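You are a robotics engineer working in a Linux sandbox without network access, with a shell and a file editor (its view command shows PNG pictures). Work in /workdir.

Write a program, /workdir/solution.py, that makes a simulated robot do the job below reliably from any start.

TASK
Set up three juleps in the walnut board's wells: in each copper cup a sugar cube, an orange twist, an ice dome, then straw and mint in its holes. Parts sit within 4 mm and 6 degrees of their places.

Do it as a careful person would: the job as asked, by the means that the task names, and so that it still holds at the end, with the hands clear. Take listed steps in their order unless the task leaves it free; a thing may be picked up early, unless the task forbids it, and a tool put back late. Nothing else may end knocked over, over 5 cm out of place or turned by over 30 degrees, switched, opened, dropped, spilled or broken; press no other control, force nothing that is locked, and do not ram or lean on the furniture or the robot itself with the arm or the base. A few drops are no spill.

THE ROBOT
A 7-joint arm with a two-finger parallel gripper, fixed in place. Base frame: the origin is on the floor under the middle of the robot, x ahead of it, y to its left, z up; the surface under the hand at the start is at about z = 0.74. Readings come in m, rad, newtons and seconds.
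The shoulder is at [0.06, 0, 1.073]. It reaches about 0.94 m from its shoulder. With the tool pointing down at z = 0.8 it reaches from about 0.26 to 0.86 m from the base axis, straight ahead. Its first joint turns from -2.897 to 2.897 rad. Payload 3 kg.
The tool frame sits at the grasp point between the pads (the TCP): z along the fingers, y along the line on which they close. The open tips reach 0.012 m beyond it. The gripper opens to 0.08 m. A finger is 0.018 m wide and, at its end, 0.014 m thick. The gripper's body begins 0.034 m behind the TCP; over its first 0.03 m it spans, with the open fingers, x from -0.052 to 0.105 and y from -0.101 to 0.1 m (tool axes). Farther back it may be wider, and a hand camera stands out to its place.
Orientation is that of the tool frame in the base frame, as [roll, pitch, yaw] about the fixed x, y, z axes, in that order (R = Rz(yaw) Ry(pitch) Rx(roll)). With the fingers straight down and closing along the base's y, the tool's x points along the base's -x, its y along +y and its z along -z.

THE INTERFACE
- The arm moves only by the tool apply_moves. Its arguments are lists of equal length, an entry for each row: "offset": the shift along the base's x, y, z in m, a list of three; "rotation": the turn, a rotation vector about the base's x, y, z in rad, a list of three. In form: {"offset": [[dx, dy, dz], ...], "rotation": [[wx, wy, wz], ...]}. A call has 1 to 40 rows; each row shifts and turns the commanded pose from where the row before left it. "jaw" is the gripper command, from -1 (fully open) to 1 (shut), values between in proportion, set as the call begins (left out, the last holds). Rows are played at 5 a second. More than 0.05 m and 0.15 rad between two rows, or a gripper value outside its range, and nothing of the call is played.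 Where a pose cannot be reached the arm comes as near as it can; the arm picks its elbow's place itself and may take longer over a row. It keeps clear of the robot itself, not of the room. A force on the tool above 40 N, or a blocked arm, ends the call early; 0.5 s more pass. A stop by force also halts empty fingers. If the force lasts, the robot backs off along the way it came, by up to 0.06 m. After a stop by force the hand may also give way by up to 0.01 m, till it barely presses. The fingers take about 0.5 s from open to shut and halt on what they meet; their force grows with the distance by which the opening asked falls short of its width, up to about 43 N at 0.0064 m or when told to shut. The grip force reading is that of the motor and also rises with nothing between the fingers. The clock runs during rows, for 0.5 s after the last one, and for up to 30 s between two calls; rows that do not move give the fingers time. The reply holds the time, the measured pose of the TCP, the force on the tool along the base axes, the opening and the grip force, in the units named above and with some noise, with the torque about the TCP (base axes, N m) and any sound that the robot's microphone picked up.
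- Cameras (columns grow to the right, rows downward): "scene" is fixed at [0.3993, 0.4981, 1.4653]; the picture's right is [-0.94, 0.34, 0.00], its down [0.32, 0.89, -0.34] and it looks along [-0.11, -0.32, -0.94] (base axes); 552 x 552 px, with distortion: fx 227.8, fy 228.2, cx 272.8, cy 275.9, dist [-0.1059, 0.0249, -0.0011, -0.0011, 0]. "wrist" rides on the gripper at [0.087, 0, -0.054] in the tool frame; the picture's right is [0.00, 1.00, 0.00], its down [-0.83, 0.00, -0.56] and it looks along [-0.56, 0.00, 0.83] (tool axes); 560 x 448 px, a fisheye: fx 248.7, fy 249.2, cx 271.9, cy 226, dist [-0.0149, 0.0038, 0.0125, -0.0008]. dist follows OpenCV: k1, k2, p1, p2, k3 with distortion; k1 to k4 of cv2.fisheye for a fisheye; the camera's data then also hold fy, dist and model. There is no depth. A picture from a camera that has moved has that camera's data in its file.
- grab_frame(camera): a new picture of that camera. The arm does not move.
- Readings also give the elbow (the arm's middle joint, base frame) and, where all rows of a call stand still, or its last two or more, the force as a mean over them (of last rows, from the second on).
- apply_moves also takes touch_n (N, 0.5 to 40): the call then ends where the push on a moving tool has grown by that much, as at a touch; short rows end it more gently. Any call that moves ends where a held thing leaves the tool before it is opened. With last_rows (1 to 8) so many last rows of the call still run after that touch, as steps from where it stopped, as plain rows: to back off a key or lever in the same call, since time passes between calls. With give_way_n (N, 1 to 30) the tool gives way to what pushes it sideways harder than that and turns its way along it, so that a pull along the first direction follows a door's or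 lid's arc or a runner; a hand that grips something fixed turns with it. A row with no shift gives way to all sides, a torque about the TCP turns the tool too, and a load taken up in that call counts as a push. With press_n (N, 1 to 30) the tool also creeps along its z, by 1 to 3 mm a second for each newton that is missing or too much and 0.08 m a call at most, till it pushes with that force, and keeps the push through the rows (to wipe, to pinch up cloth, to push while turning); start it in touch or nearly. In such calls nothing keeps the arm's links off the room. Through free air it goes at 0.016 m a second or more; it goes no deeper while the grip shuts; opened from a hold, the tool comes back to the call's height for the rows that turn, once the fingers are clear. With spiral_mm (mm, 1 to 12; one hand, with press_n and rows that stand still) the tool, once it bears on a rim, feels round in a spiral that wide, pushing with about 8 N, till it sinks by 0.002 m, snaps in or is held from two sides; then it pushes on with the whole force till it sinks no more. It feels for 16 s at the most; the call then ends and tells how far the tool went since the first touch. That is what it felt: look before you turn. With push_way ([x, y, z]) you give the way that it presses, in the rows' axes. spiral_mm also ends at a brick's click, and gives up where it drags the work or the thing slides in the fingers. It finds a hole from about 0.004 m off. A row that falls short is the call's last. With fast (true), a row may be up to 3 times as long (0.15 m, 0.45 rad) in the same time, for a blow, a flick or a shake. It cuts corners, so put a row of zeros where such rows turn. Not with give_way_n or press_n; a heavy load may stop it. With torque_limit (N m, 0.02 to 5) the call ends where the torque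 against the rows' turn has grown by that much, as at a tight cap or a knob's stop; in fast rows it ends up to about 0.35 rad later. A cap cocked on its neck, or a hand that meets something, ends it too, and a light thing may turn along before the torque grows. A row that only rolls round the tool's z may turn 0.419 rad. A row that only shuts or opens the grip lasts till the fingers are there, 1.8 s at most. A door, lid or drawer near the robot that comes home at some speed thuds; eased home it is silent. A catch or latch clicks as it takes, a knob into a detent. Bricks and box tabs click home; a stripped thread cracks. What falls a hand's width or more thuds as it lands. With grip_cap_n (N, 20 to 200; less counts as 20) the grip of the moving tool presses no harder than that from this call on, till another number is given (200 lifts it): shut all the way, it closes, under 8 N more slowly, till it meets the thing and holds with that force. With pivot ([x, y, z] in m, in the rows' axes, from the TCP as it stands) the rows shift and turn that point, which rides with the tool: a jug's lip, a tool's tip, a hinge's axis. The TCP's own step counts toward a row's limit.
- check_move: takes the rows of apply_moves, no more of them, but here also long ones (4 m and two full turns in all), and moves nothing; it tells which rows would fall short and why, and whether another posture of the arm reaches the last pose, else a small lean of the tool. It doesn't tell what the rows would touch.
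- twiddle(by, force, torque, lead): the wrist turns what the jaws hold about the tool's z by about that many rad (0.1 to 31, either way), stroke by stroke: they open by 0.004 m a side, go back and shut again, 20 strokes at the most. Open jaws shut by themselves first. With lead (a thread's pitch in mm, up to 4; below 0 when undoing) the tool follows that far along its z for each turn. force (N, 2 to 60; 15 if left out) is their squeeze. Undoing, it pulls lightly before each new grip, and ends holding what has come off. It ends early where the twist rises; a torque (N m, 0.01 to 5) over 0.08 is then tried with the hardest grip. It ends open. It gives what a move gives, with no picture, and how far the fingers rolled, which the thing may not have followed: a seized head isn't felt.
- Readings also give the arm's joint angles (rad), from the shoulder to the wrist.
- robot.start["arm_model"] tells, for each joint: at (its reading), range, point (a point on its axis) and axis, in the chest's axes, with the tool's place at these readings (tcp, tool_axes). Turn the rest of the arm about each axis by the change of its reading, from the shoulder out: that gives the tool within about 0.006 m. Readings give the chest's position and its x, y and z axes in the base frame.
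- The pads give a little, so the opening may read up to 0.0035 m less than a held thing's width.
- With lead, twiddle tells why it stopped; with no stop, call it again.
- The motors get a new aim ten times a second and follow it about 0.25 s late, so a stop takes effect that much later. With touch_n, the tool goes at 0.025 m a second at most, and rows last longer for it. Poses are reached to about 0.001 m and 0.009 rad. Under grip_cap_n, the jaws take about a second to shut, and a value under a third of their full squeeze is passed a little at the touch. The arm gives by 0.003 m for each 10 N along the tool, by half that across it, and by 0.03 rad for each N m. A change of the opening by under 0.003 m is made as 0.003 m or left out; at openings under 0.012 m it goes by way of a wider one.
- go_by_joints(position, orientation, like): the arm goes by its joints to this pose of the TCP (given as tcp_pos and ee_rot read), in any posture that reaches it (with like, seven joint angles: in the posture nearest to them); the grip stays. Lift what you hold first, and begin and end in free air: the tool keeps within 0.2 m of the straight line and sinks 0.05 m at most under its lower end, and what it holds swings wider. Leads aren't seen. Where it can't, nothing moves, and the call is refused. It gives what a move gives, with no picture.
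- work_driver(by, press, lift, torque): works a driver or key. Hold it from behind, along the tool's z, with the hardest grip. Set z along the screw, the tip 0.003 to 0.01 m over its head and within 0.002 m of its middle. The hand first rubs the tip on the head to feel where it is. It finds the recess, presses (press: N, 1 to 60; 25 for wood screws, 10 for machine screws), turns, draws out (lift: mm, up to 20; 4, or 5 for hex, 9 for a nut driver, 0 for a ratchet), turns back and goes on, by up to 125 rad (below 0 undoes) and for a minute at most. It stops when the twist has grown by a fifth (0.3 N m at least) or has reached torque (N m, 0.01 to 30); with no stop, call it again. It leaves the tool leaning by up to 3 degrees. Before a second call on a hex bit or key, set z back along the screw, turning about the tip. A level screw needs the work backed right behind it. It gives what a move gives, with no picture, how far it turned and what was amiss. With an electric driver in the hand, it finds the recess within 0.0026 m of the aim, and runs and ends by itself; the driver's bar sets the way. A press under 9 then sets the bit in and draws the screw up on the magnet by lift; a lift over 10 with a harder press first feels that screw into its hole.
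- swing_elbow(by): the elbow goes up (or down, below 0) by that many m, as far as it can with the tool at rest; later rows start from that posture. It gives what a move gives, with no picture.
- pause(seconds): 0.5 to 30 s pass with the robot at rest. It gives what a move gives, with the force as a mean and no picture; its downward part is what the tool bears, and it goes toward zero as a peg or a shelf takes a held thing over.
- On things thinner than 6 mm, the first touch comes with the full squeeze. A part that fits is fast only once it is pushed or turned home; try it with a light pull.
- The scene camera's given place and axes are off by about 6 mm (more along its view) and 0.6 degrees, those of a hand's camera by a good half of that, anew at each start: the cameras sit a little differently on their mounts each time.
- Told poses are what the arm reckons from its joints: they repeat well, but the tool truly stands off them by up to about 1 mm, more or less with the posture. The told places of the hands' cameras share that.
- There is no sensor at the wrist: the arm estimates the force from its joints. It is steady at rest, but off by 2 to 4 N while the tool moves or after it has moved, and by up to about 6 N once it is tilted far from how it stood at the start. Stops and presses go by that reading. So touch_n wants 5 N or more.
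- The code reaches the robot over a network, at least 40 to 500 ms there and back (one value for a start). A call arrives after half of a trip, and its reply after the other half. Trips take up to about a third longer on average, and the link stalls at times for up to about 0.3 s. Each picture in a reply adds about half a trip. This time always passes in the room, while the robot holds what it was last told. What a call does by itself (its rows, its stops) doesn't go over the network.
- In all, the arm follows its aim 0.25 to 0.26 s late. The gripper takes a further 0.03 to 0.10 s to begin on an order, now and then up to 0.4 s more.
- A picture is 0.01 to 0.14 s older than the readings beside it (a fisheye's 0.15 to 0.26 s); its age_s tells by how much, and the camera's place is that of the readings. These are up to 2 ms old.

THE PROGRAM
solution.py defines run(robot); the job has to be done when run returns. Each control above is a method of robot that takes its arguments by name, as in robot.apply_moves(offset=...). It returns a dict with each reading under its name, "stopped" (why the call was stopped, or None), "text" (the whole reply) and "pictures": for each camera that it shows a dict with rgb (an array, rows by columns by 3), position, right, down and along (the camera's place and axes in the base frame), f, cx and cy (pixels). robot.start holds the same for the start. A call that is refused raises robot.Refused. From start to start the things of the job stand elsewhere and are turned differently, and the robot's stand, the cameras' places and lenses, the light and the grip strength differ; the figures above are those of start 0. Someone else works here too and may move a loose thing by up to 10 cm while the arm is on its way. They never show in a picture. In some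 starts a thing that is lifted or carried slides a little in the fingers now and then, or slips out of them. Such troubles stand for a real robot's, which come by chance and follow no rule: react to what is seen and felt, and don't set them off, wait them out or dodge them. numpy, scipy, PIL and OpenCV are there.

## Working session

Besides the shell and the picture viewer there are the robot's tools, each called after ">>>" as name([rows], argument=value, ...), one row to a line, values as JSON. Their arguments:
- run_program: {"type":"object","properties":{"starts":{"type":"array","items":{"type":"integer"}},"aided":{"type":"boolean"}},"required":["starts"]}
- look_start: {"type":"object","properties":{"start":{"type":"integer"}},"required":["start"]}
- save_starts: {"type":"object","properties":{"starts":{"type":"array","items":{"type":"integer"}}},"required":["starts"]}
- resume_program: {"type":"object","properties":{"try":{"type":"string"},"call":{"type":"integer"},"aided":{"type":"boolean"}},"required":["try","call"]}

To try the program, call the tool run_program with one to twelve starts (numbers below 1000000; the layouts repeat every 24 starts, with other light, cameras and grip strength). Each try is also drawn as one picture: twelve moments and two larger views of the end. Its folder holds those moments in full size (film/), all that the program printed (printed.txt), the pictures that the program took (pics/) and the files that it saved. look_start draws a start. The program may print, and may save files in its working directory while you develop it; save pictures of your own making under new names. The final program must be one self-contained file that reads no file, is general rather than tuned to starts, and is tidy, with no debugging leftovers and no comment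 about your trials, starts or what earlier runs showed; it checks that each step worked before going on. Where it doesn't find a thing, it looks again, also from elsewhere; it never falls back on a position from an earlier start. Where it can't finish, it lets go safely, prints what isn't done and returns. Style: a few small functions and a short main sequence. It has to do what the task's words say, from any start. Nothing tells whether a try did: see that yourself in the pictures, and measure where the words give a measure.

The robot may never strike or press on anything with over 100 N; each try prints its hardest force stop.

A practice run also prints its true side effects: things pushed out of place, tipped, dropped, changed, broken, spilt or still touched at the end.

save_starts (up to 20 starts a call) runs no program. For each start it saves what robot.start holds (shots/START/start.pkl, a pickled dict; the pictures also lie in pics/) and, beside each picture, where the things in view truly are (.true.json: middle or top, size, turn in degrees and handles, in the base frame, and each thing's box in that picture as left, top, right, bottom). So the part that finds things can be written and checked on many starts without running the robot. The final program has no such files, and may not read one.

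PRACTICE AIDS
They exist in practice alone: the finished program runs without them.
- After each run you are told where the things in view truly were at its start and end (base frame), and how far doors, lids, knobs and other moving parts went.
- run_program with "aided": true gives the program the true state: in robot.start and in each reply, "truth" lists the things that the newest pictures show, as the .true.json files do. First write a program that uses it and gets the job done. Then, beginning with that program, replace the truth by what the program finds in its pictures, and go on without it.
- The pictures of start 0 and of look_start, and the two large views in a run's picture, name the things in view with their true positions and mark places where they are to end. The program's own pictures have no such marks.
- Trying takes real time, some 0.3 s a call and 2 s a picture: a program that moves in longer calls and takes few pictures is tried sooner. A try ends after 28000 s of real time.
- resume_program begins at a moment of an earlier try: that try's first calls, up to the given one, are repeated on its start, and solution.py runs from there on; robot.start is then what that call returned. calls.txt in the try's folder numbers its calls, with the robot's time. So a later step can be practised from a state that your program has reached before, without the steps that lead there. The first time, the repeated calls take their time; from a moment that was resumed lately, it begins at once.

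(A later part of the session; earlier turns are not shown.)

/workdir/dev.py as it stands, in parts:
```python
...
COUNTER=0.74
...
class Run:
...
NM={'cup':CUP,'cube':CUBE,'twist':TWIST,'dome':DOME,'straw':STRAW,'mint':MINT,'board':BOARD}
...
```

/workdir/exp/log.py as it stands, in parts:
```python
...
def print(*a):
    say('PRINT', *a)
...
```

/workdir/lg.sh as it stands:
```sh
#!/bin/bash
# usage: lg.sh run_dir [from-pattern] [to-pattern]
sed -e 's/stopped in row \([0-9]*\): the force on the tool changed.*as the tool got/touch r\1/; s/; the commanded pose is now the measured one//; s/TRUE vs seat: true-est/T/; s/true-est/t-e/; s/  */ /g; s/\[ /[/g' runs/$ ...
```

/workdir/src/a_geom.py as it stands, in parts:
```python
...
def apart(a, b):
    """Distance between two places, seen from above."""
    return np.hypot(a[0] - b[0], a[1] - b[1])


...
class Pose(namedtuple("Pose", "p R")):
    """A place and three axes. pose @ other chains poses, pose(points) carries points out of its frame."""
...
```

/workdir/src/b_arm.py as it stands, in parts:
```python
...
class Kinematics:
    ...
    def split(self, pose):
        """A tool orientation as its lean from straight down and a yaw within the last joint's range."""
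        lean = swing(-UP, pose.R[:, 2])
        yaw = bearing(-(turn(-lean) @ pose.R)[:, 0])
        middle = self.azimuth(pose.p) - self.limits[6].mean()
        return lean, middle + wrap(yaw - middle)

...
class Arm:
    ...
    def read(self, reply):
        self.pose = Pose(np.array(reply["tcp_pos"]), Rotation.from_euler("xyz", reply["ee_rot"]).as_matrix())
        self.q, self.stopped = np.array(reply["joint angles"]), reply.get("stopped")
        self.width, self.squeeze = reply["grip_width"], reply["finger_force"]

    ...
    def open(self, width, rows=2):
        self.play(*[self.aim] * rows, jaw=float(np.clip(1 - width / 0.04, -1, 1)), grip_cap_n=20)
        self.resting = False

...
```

```bash
cd /workdir; ./lg.sh 051_start119 | awk '$1>=1063 && $1<=1310' | grep -v -E "CALL swing|settle|CAUGHT" | cut -c1-170 | head -60; tail -5 runs/051_start119/printed.txt
```

```text
1063  PRINT a cup catches on the edge of its well
1064  STOP recover/put_back/set_down stopped in row 29: the held thing left the tool [-0.9, 1.3, 1.2] [0.4437, 0.1638, 0.8631]
1073  about [array([743. , 298.7, 786.5]), array([567.9, 295.7, 789.1])]
1073  plan [743. 298.7 786.5] 1.0 tilt 0.60
1073  plan [567.9 295.7 789.1] 1.0 tilt 0.60
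1087  about [array([743. , 298.7, 786.5]), array([570.4, 288.3, 788.4])]
1087  PRINT a copper cup isn't where it was
1087  plan [743. 298.7 786.5] 1.0 tilt 0.60
1087  plan [570.4 288.3 788.4] 1.0 tilt 0.60
1094  close t-e [-0.7 0.6 -0.9] yaw -0 tilt 0
1098  CALL go_by_joints time_s: 1216.4 tcp_pos: [0.4766, 0.2185, 1.0898] ee_rot: [-3.14, 0.599, -1.833] contact_force: [-0.8
1098  UNWIND
1100  NOT THERE
1114  about [array([743. , 298.7, 786.5]), array([557.6, 196.5, 787.9])]
1114  PRINT a copper cup isn't where it was
1114  plan [743. 298.7 786.5] 1.0 tilt 0.60
1114  plan [557.6 196.5 787.9] 1.0 tilt 0.60
1121  close t-e [0.1 -0.2 -2.2] yaw -5 tilt 0
1132  held fetch off [1.2 -1.5 1.1] tilt 0/0 yaw -5 w 58.2 f 21.1 level [-0.4 1.8]
1134  held set_cup/measure_load off [-0.4 -0.2 2.3] tilt 0/0 yaw -5 w 58.2 f 21.3 level [-1.4 1.7]
1134  fit_cup q 1.00 moved [-0.8 -0.1 0.6] t-e [-1.3 0.1 -1.6] yaw -5 tilt 0
1138  held set_cup off [-0.5 0.4 1.1] tilt 0/0 yaw -5 w 58.2 f 20.8 level [0.5 1.9]
1138  gap q 0.72 cup [-0.1 -0. ] well [-0.1 -1.4]
1144  held set_cup/feel_in off [-1. -0. 1.1] tilt 0/0 yaw -4 w 58.2 f 20.8 level [0.8 2.8]
1153  inspect copper cup 2 T [-0.9 1.3 -0.5] yaw -4 tilt 0 | seen foot [0.7 -1.6 -0.2] mid [0.7 -1.6 -0.2] yaw -1.7 tilt 0.0 q 0.94
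1153  FIT copper cup 1
1153  plan [743. 298.7 786.5] 0.2 tilt 0.20
1160  close t-e [0.1 0.3 -2.1] yaw 7 tilt 0
1171  held fetch off [0.8 -0.8 1.2] tilt 0/0 yaw 6 w 58.9 f 20.9 level [-0.4 0.3]
1172  STOP set_cup/measure_load stopped in row 4: the held thing left the tool [1.7, 1.2, 0.9] [0.7386, 0.2941, 0.9291]
1172  PRINT a copper cup slipped from the fingers
1181  about []
1243  PRINT no copper cup can be found
1243  PRINT not done: the copper cup of julep 2
1243  FIT copper cup 0
1307  PRINT no copper cup can be found
1307  PRINT not done: the copper cup of julep 1
1307  FIT sugar cube 2
1307  choose [502.2 -99.7 758.4] 0.1 [0. 0. 1.]
```

View /workdir/runs/051_start119/film.png

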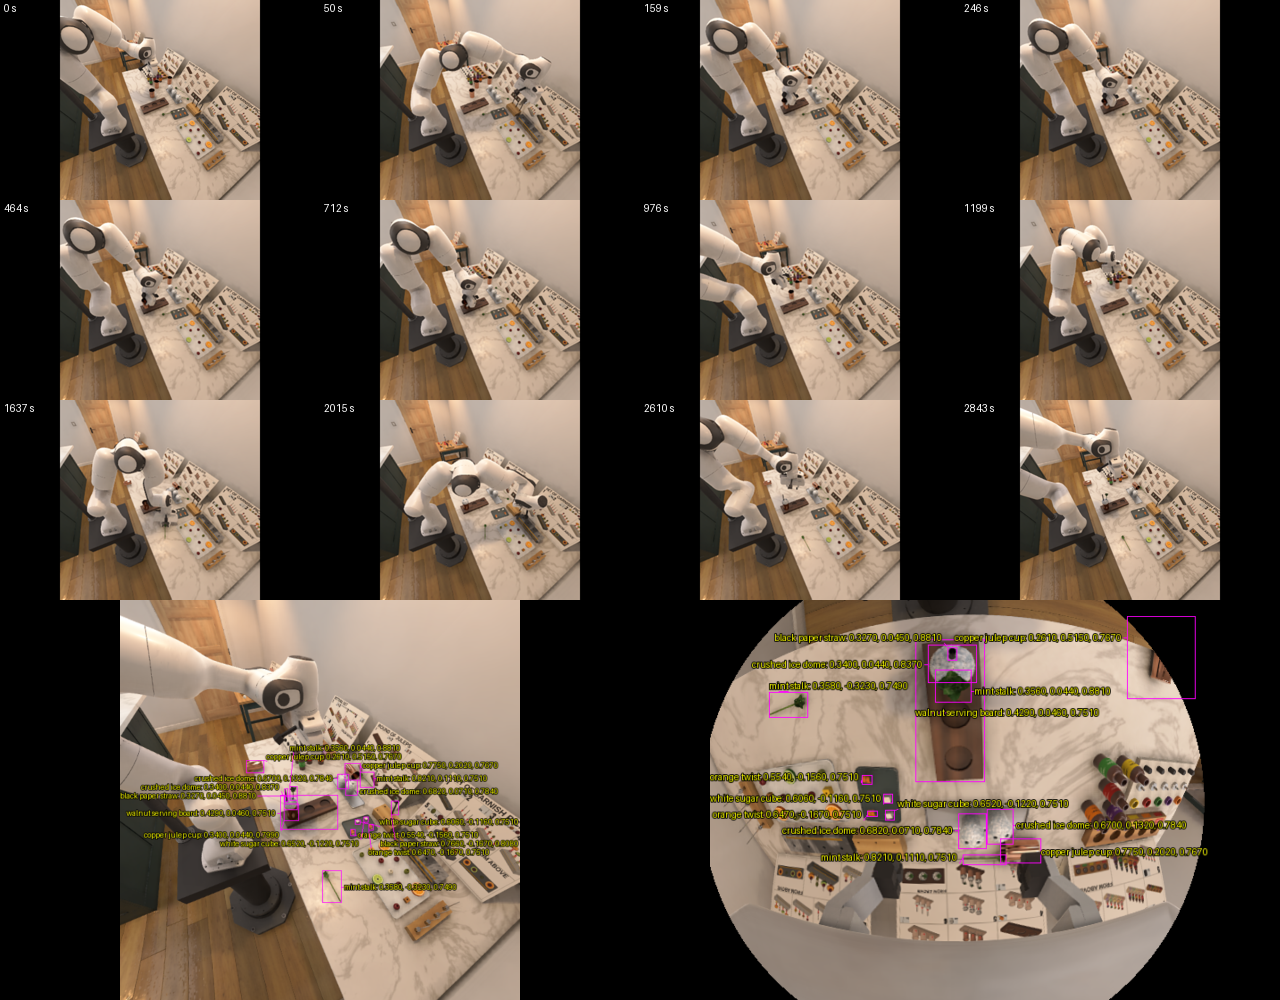

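```bash
cd /workdir; cat > t118.py <<'E'
from dev import *
import re
seen=set()
for d in sorted(glob.glob('/workdir/runs/0[345]*_start*')):
    if not os.path.exists(d+'/log.pkl'): continue
    txt=open(d+'/log.txt').read().split('\n')
    hits=[l for l in txt if 'left the tool' in l or 'slipped' in l]
    if not hits: continue
    r=Run(os.path.basename(d)); C=r.L['calls']; last=-9
    for l in hits:
        n=int(l.split()[0])
        if n-last<3: continue
        last=n; c=C[n-1]; f=[f for f in r.F if f['call']<=n and f['load']][-1]
        g=max(i for i in range(n) if C[i]['tag'].endswith('grip'))
        kind=f['load']; key=NM and [k for k in NM if k in kind][0]
        foot=(Pose(np.array(c['tcp_pos']),Rotation.from_euler('xyz',c['ee_rot']).as_matrix())@Pose(*f['held'])).p
        after=[t for x in r.F if x['call']>n for t in x['truth'] if key in t['name'] and 'block' not in t['name']][:24]
        before=[t for x in r.F if x['call']<g for t in x['truth'] if key in t['name'] and 'block' not in t['name']][-60:]
        new=[t for t in after if all(np.linalg.norm(np.array(t['centre'])-b['centre'])>0.003 for b in before)]
        t=new[0] if new else None
        ngrips=sum(1 for i in range(1,n) if C[i]['tag'].endswith('grip') and not C[i-1]['tag'].endswith('grip') and 'pinch' not in C[i-1]['tag'])
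        print(os.path.basename(d),n,'grip#',ngrips,key,c['tag'][-24:],'dt %.1f'%(c['time_s']-C[g]['time_s']),'foot h %.0f'%((foot[2]-COUNTER)*1e3),'->',t and ('tilt %d z %.0f d %.0f'%(t['tilt'],(t['centre'][2]-COUNTER)*1e3,apart(t['centre'],foot)*1e3)))
E
python3 t118.py
```

```text
039_start73 180 grip# 2 cup set_in dt 7.8 foot h 52 -> None
039_start74 853 grip# 9 straw lay_out/fetch/take/grip dt 0.0 foot h -81 -> None
039_start74 1173 grip# 19 straw lay_out/fetch/take/grip dt 0.0 foot h -64 -> NoneTraceback (most recent call last):
  File "/workdir/t118.py", line 13, in <module>
    last=n; c=C[n-1]; f=[f for f in r.F if f['call']<=n and f['load']][-1]
                        ~~~~~~~~~~~~~~~~~~~~~~~~~~~~~~~~~~~~~~~~~~~~~~^^^^
IndexError: list index out of range
```

```bash
cd /workdir; sed -i "s/last=n; c=C\[n-1\]; f=/last=n; c=C[n-1]\n        if c['tag'].endswith('grip') or 'pinch' in c['tag'] or not [f for f in r.F if f['call']<=n and f['load']]: continue\n        f=/" t118.py; python3 t118.py; ls runs | grep -E "^0(39|4|5)" | wc -l
```

```text
039_start73 180 grip# 2 cup set_in dt 7.8 foot h 52 -> None
043_start101 787 grip# 14 cup fetch/look_closely dt 25.6 foot h 107 -> None
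043_start101 1319 grip# 26 cup fetch/look_closely dt 24.4 foot h 138 -> tilt 13 z 64 d 287
043_start107 118 grip# 1 cup ecover/put_back/set_down dt 27.9 foot h 40 -> tilt 87 z 48 d 154
043_start107 478 grip# 9 cup set_in/measure_load dt 5.7 foot h 35 -> tilt 0 z 47 d 28
043_start109 1142 grip# 12 dome set_in dt 6.9 foot h 125 -> None
043_start111 1347 grip# 17 mint lay_out/set_down dt 10.2 foot h 143 -> None
047_start128 223 grip# 3 cup fetch/take dt 2.9 foot h 33 -> None
047_start128 1512 grip# 20 mint fetch/take dt 2.8 foot h 128 -> None
047_start142 136 grip# 2 cup set_cup/measure_load dt 6.0 foot h 111 -> tilt 87 z 27 d 76
050_start109 678 grip# 4 mint nudge dt 457.8 foot h 213 -> tilt 164 z 88 d 118
051_start113 777 grip# 12 dome set_dome dt 7.2 foot h 120 -> tilt 0 z 44 d 3
051_start119 1064 grip# 5 cup ecover/put_back/set_down dt 148.6 foot h 41 -> tilt 88 z 27 d 395
051_start119 1172 grip# 7 cup set_cup/measure_load dt 5.4 foot h 104 -> tilt 87 z 27 d 98
051_start119 2035 grip# 13 mint thread_in/measure_load dt 7.9 foot h 145 -> tilt 83 z 9 d 250
75
```

```bash
cd /workdir; F="CALL swing|settle|CAUGHT|CALL go_by"; ./lg.sh 051_start113 | awk '($1>=1231 && $1<=1330) || $1>=1452' | grep -v -E "$F" | cut -c1-150; echo; ./lg.sh 051_start114 | awk '$1>=1822 && $1<=1890' | grep -v -E "$F" | cut -c1-150; echo; ./lg.sh 051_start118 | awk '$1>=1370 && $1<=1420' | grep -v -E "$F" | cut -c1-150; echo;  ./lg.sh 051_start131 | awk '$1>=1109' | grep -v -E "$F" | cut -c1-150
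```

```text
1231  inspect mint stalk 2 T [0.4 2.9 -0.2] yaw 4 tilt 4 | seen foot [2.2 -0. -0.2] mid [-2.1 -0.3 -0.4] yaw 0.1 tilt 4.0 q 1.00
1231  FIT mint stalk 1
1231  plan [789.5 230.6 748.9] inf
1231  plan [661.3 -163.6 749.2] inf
1231  choose [789.5 230.6 748.9] 2.2 [-0. 0. 14.]
1231  choose [661.3 -163.6 749.2] 9.1 [8.5 0. 14. ]
1237  UNWIND
1241  close t-e [-0.7 1.9 -0.5] yaw 0 tilt 83
1252  PRINT the fingers missed a mint stalk
1252  plan [788.7 232.1 749.5] inf
1252  plan [661.3 -163.6 749.2] inf
1252  choose [788.7 232.1 749.5] 4.4 [-8.5 0. 14. ]
1252  choose [661.3 -163.6 749.2] 9.1 [8.5 0. 14. ]
1261  close t-e [-0.5 1.9 0.3] yaw -5 tilt 83
1270  PRINT the fingers missed a mint stalk
1270  plan [788.5 234.1 748.7] inf
1270  plan [661.3 -163.6 749.2] inf
1270  choose [788.5 234.1 748.7] 2.4 [-8.5 -0. 14. ]
1270  choose [661.3 -163.6 749.2] 9.1 [8.5 0. 14. ]
1284  about [array([661.3, -163.6, 749.2]), array([802.3, 240.7, 748.9])]
1284  PRINT a mint stalk isn't where it was
1284  plan [661.3 -163.6 749.2] inf
1284  plan [802.3 240.7 748.9] inf
1284  choose [661.3 -163.6 749.2] 9.1 [8.5 0. 14. ]
1284  choose [802.3 240.7 748.9] 5.6 [-5. 0. 14.]
1291  close t-e [-0.4 2.1 -0.3] yaw -5 tilt 83
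1306  held lay_out/fetch off [0.1 -1.1 -1. ] tilt 84/83 yaw -6 w 25.2 f 16.8 level
1319  laid out
1319  plan [661.3 -163.6 749.2] inf
1319  plan [389.4 -215.7 748.6] 1.0 tilt 0.75
1326  close t-e [3.2 1.8 -0.1] yaw -6 tilt 83
1452  inspect mint stalk 1 T [1.3 1.9 -3.2] yaw -4 tilt 6 | seen foot [4.2 1.1 -0.3] mid [-1.4 0.2 -0.5] yaw 0.1 tilt 5.3 q 0.99
1452  FIT mint stalk 0
1452  plan [661.3 -163.6 749.2] inf
1452  choose [661.3 -163.6 749.2] 9.1 [8.5 0. 14. ]
1459  close t-e [-99.3 210.5 131.4] yaw 2 tilt 4
1467  PRINT the fingers missed a mint stalk
1467  plan [659.3 -163.5 749.6] inf
1467  choose [659.3 -163.5 749.6] 6.3 [-8.5 -0. 6.5]
1475  UNWIND
1477  close t-e [-101.6 207.7 131.8] yaw 2 tilt 4
1485  PRINT the fingers missed a mint stalk
1485  plan [661.6 -160.7 749.2] inf
1485  choose [661.6 -160.7 749.2] 9.7 [8.5 -0. 10. ]
1492  close t-e [-102.7 210. 131.4] yaw 2 tilt 4
1503  PRINT the fingers missed a mint stalk
1503  plan [662.7 -163. 749.6] inf
1503  choose [662.7 -163. 749.6] inf None
1503  PRINT a mint stalk is out of reach
1503  PRINT not done: the mint stalk of julep 1
1505  END real 2734

1822  inspect mint stalk 1 T [1.1 2.8 -0.2] yaw 6 tilt 4 | seen foot [2.7 1.1 -0. ] mid [-2.4 0.8 -0.3] yaw 2.8 tilt 4.7 q 1.00
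1822  FIT mint stalk 0
1822  plan [775.2 42.5 748.9] inf
1822  choose [775.2 42.5 748.9] 4.7 [8.5 -0. 14. ]
1826  UNWIND
1832  close t-e [-230.5 14.4 131.1] yaw 2 tilt 6
1841  STOP lay_out/fetch/take/grip stopped in row 2: the held thing left the tool [-3.9, -0.6, 9.2] [0.7893, -0.0011, 0.7774]
1844  PRINT the fingers missed a mint stalk
1844  plan [775.5 43.6 749.9] inf
1844  choose [775.5 43.6 749.9] 5.9 [-8.5 -0. 14. ]
1860  about [array([779.1, 48.7, 749.5])]
1860  PRINT a mint stalk isn't where it was
1860  plan [779.1 48.7 749.5] inf
1860  choose [779.1 48.7 749.5] 4.4 [-8.5 0. 14. ]
1867  close t-e [-234. 8.7 131.9] yaw 1 tilt 6
1882  held lay_out/fetch off [188.2 100.1 -127.8] tilt 6/83 yaw -1 w 22.4 f 6.0 level
1884  STOP lay_out/set_down touch r2 [-1.1, -1.5, 1.8] [0.3671, -0.1794, 0.7711]

1370  inspect mint stalk 1 T [1.6 -1.8 -0.2] yaw -1 tilt 0 | seen foot [0.8 -1.5 -1. ] mid [1.2 -1.2 -1.1] yaw -5.4 tilt 0.4 q 1.00
1370  FIT mint stalk 0
1370  plan [762.3 77.5 748.8] inf
1370  choose [762.3 77.5 748.8] 1.0 [0. 0. 6.5]
1377  close t-e [0.6 -1.1 0.6] yaw -1 tilt 83
1379  STOP lay_out/fetch stopped in row 8: the arm was blocked (forearm on something outside) [-3.5, -0.1, -1.9] [0.7404, 0.0703, 0.8867]
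1379  PRINT the arm met something on its way
1379  plan [761.4 79.1 748.4] inf
1379  choose [761.4 79.1 748.4] 1.0 [0. -0. 6.5]
1386  close t-e [0.5 -1. 0.5] yaw -1 tilt 83
1388  STOP lay_out/fetch stopped in row 8: the arm was blocked (forearm on something outside) [-1.9, 1.2, 0.1] [0.7409, 0.0686, 0.8812]
1388  PRINT the arm met something on its way
1388  plan [761.5 79. 748.5] inf
1388  choose [761.5 79. 748.5] 1.0 [0. -0. 6.5]
1395  close t-e [0.7 -0.9 0.4] yaw -1 tilt 83
1399  UNWIND
1409  held lay_out/fetch off [0.5 -2.3 -0.3] tilt 83/83 yaw 0 w 27.9 f 13.7 level
1410  SHORT lay_out/set_down time_s: 1912.8 tcp_pos: [0.4675, -0.1388, 0.8221] ee_rot: [2.548, -0.239, 1.534] contact_force: [-0.5, -0.3, 1.1] moment:
1411  SHORT lay_out/set_down/unwind time_s: 1914.0 tcp_pos: [0.477, -0.1446, 0.8994] ee_rot: [2.546, -0.241, 1.545] contact_force: [-1.6, -0.1, -1.1] 
1413  SHORT lay_out/set_down/unwind time_s: 1915.9 tcp_pos: [0.4762, -0.1473, 0.9579] ee_rot: [2.538, -0.243, 1.553] contact_force: [-2.0, 0.2, -1.8] 
1414  SHORT lay_out/set_down/unwind time_s: 1916.7 tcp_pos: [0.4746, -0.1486, 0.9775] ee_rot: [2.54, -0.243, 1.553] contact_force: [-2.0, -0.2, -1.6] 
1415  UNWIND

1109  inspect mint stalk 1 T [-1.7 1.3 -0.2] yaw 0 tilt 2 | seen foot [0.3 0.1 -0.8] mid [-2.2 -0.3 -0.9] yaw -1.0 tilt 2.3 q 1.00
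1109  FIT mint stalk 0
1109  plan [598.6 616.9 753.1] inf
1109  choose [598.6 616.9 753.1] inf None
1109  PRINT a mint stalk is out of reach
1109  PRINT not done: the mint stalk of julep 1
1111  END real 1784
```

```bash
cd /workdir; cat src/g_room.py; cat t60.py
```

```text
# ------------------------------------------------------------------ what stands on the counter

class Pair:
    """The heights that two pictures, taken side by side from one level, show by stereo."""
    CELL, LEVEL, RANGE = 0.0013, COUNTER - 0.012, 128

    def __init__(self, a, b):
        self.lens, base = a.place, apart(a.place, b.place)
        along = heading(bearing(b.place - a.place))
        self.axes = self.CELL * np.array([np.cross(UP, along), along])
        self.corner = at_height(a.place, self.LEVEL) - np.array([277, 231 + self.RANGE]) @ self.axes
        rows, columns = np.indices((554, 540 + self.RANGE), np.int16)
        plane = np.dstack([rows, columns]) @ np.float32(self.axes) + np.float32(self.corner)
        spots = [picture.pixels(plane) for picture in (a, b)]
        lift = np.uint8(np.clip(110 * np.sqrt(np.arange(256) / 50), 0, 255))
        left, right = (lift[picture.at(picture.rgb, at)] for picture, at in zip((a, b), spots))
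        matcher = cv2.StereoSGBM_create(0, self.RANGE, 5, P1=300, P2=2400, disp12MaxDiff=1, uniquenessRatio=10,
                                        speckleWindowSize=60, speckleRange=2, mode=cv2.STEREO_SGBM_MODE_SGBM_3WAY)
        shift = np.float32(matcher.compute(left, right)) / 16
        free = [cv2.erode(p.at(p.free, at), np.ones((7, 7))) > 0 for p, at in zip((a, b), spots)]
        known = (shift > 0) & free[0] & free[1][rows, np.clip(columns - np.int16(shift), 0, columns)]
        points = plane + (np.float32(self.lens) - plane) * (shift / (float(base / self.CELL) + shift))[..., None]
        self.rise = np.float16(np.where(known, points[..., 2] - COUNTER, np.nan))
        raised = points[..., 2] > COUNTER + 0.012
        self.points = thinned(np.vstack([points[::2, ::2][(known & raised)[::2, ::2]],
                                         points[::12, ::12][(known & ~raised)[::12, ::12]]]), 0.003)

    def gap(self, points):
        """How far below the points the surface is seen, along the lines of sight; nan where unknown."""
        spot = self.lens + (points - self.lens) * ((self.LEVEL - self.lens[2]) / (points[:, 2:] - self.lens[2]))
        cells = np.round(self.axes @ (spot - self.corner).T / self.CELL ** 2)
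        return points[:, 2] - COUNTER - ndimage.map_coordinates(np.float32(self.rise), cells, order=0, cval=np.nan)


def surfaces(pictures):
    """Points on the counter and on what stands there, where the stereo pairs of a row of pictures agree."""
    pairs = [Pair(a, b) for a, b in zip(pictures, pictures[1:])
             if 0.03 < apart(a.place, b.place) < 0.12 and abs(a.place[2] - b.place[2]) < 0.004]
    kept = []
    for points in np.array_split(thinned(np.vstack([pair.points for pair in pairs]), 0.003), 8):
        gaps = np.array([pair.gap(points) for pair in pairs])
        agree, through = (np.abs(gaps) < 0.005).sum(0), (gaps > 0.012).sum(0)
        kept.append(points[(agree >= 3) & (agree > 0.8 * through)])
    return np.vstack(kept)


def plain_marble(pictures, middle):
    """A map of where the counter shows bright and without colour."""
    return blend(pictures, (ramp(p.light, -0.75, -0.45) * ramp(np.hypot(p.red, p.blue), 0.2, 0.12) for p in pictures),
                 Grid(middle, Relief.REACH, 0.004).points(COUNTER))


def hand_skin(width):
    """Points on the fingers, the gripper's body, the camera and the wrist, in the tool frame."""
    boxes = [([-0.021, -0.102, -0.044], [0.021, 0.102, -0.034], 0.005),
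             ([-0.032, -0.104, -0.1], [0.032, 0.104, -0.042], 0.006),
             ([-0.052, -0.021, -0.085], [0.11, 0.021, -0.041], 0.006)]
    for side in (-1, 1):
        for back, front, thick in ((0.002, FINGERTIP, 0.015), (-0.01, 0.002, 0.02), (-0.034, -0.01, 0.026)):
            boxes.append(([-PAD[0], side * width / 2, back], [PAD[0], side * (width / 2 + thick), front], 0.004))
    wrist = [radius * circle(40) - back * UP for back, radius in zip(np.arange(0.1, 0.3, 0.01), [0.047] * 5 + [0.062] * 15)]
    return np.vstack([box_skin(*box) for box in boxes] + wrist)


def tray_rim(parts, margin, height):
    """Points on the rim of the low tray in which these parts lie."""
    if len(parts) < 2:
        return np.zeros((0, 3))
    middle, size, angle = cv2.minAreaRect(np.float32([part.foot[:2] for part in parts]))
    half = np.r_[np.divide(size, 2) + margin, 0.0]
    points = box_skin(-half, half, 0.0015)
    points = points[(np.abs(points) > half - 0.005)[:, :2].any(1)]
    return Pose(at_height(middle, COUNTER + height), turn(np.radians(angle) * UP))(points)


class Relief:
    """The height of everything on the counter, to keep the hand and its load clear of it."""
    REACH = 0.8
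    MARGINS = (0.0, 0.003, 0.006, 0.010, 0.016)
    FINES = (12.0, 3.0, 1.2, 0.5, 0.2)

    def __init__(self, points, plain, parts, middle, far):
        self.grid = Grid(middle, self.REACH, 0.002)
        self.counter = cv2.morphologyEx(self.drawn(points), cv2.MORPH_CLOSE, self.disc(0.02)) > 0
        self.counter &= cv2.resize(plain, self.counter.shape) > 0.5
        own = cv2.dilate(self.drawn(np.vstack([part.pose(skin(part.kind)) for part in parts])), self.disc(0.011))
        small, domes = ([part for part in parts if part.kind in kinds] for kinds in ((CUBE, TWIST), (DOME,)))
        self.dish_rim = self.drawn(tray_rim(small, 0.028, 0.009))
        self.rims = np.maximum(self.dish_rim, self.drawn(tray_rim(domes, 0.039, 0.012)))
        dish = cv2.dilate(self.drawn(np.reshape([part.pose(0.025 * UP) for part in small], (-1, 3))), self.disc(0.05))
        self.taken = (dish > 0) | (own > COUNTER + 0.06)
        points = points[points[:, 2] > np.maximum(np.maximum(own + 0.015, dish), COUNTER + 0.018)[self.cells(points)]]
        area = self.patch_area(points)
        cards = points[((points - middle) @ far > 0.15) & (points[:, 2] > COUNTER + 0.045) & (area > 0.002)][::3]
        self.fixed = cv2.dilate(self.drawn(points[area > 0.00012]), np.ones((2, 2)))
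        self.fixed = np.clip(cv2.medianBlur(self.fixed, 5), self.fixed - 0.005, self.fixed)
        for rise in np.arange(0, 0.22, 0.005):  # the tops of the leaning cards lie too near the camera for stereo
            higher = cards + rise * (UP + np.tan(np.radians(30)) * far)
            self.fixed = np.maximum(self.fixed, cv2.dilate(self.drawn(higher[higher[:, 2] < 1.01]), np.ones((2, 2))))
        block = [part.pose(0.036 * UP) for part in parts if part.kind in (STRAW, MINT) and part.way[2] > 0.99]
        self.fixed = np.maximum(self.fixed, cv2.dilate(self.drawn(np.reshape(block, (-1, 3))), self.disc(0.012)))
        self.stand(parts)

    def patch_area(self, points):
        """The area of the connected patch that each point belongs to. Tiny patches are noise."""
        patches = cv2.morphologyEx(np.uint8(self.drawn(points) > 0), cv2.MORPH_CLOSE, np.ones((3, 3)))
        labels = cv2.connectedComponents(patches)[1]
        return np.bincount(labels.ravel())[labels[self.cells(points)]] * self.grid.cell ** 2

    def disc(self, radius):
        size = 2 * int(np.ceil(radius / self.grid.cell)) + 1
        return cv2.getStructuringElement(cv2.MORPH_ELLIPSE, (size, size))

    def cells(self, points):
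        cells = np.clip(np.round(self.grid.cells(points)).astype(int), 0, self.grid.size - 1)
        return cells[..., 1], cells[..., 0]

    def drawn(self, points):
        image = np.zeros((self.grid.size, self.grid.size), np.float32)
        np.maximum.at(image, self.cells(points), points[:, 2].astype(np.float32))
        return image

    def stand(self, parts):
        """Takes these parts as standing among the fixed things."""
        heights = np.maximum(self.fixed, self.drawn(np.vstack([part.pose(skin(part.kind)) for part in parts])))
        self.ceilings = [cv2.dilate(heights, self.disc(margin)) + margin for margin in self.MARGINS]
        return self

    def fine(self, points):
        """A cost that grows as the points come near to anything, or to what stands above them."""
        if points[:, 2].min() < COUNTER + 0.001:
            return np.inf
        cells = self.cells(points)
        depths = [(ceiling[cells] - points[:, 2]).max() for ceiling in self.ceilings]
        return (sum(fine * (0.3 + 0.7 * ramp(depth, 0, 0.015)) for fine, depth in zip(self.FINES, depths) if depth > 0)
                + 2 * ramp((self.rims[cells] - points[:, 2]).max(), 0.002, 0.006))

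    def open_spots(self):
        """Places on the bare counter, those with the most room round them first."""
        def room(blocked):
            return cv2.distanceTransform(np.uint8(~blocked), cv2.DIST_L2, 5) * self.grid.cell

        level = np.minimum(room(~self.counter), room(self.taken | (self.ceilings[0] > 0)))
        return self.grid.peaks(np.minimum(level, 0.09) + 0.2 * np.minimum(room(self.ceilings[0] > COUNTER + 0.04), 0.2)
                               + 0.01 * level, 0.06, 0.02, COUNTER, most=60)

    def headroom(self, points):
        """How far the points have to be raised to pass over everything."""
        return (np.maximum(self.ceilings[-1][self.cells(points)], COUNTER + 0.03) - points[:, 2]).max()
from dev import *
class Fake: pass
def setup(s):
    d,parts=scene(s); o,n=d['o'],d['n']; h=Fake(); h.joints=Kinematics(d['start']); h.load=None
    c=Counter(h,o,n); c.board=parts[0].face(n-np.pi/2); c.loose=[p.face(n-np.pi/2) if p.kind in(CUBE,TWIST,DOME) else p for p in parts[1:] if p.kind is not BOARD]
    h.relief=Relief(d['points'],d['plain'],c.things(),o,heading(n)); c.planner=Planner(h.joints,h.relief)
    return c
def put(c,p,kind,w): p.pose=c.seat(kind,w); c.loose.remove(p); c.placed[w][kind]=p; c.refresh()
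if __name__=='__main__':
  for s in ALL[int(sys.argv[1])::2]:
    c=setup(s); t=time.time(); txt=''
    for kind in KINDS[1:]:
        txt+=' '+kind.name.split()[-1][:2].upper()
        for w in (2,1,0):
            seat=c.seat(kind,w); L=[p for p in c.loose if p.kind is kind]
            if not L: txt+=' -'; continue
            cost,g,spin,p=min([(*c.plan(p,seat,c.host(kind,w)),p) for p in L],key=lambda x:x[0])
            if kind is MINT and cost>3.5:
                cc,p=min([(c.choose(crown_grasps(p),p)[0],p) for p in L],key=lambda x:x[0]); txt+=' [%.1f/%.1f]'%(cost,cc)
            else: txt+=' %.1f'%cost
            put(c,p,kind,w)
    print('%2d'%(s%24),txt,flush=True)
```

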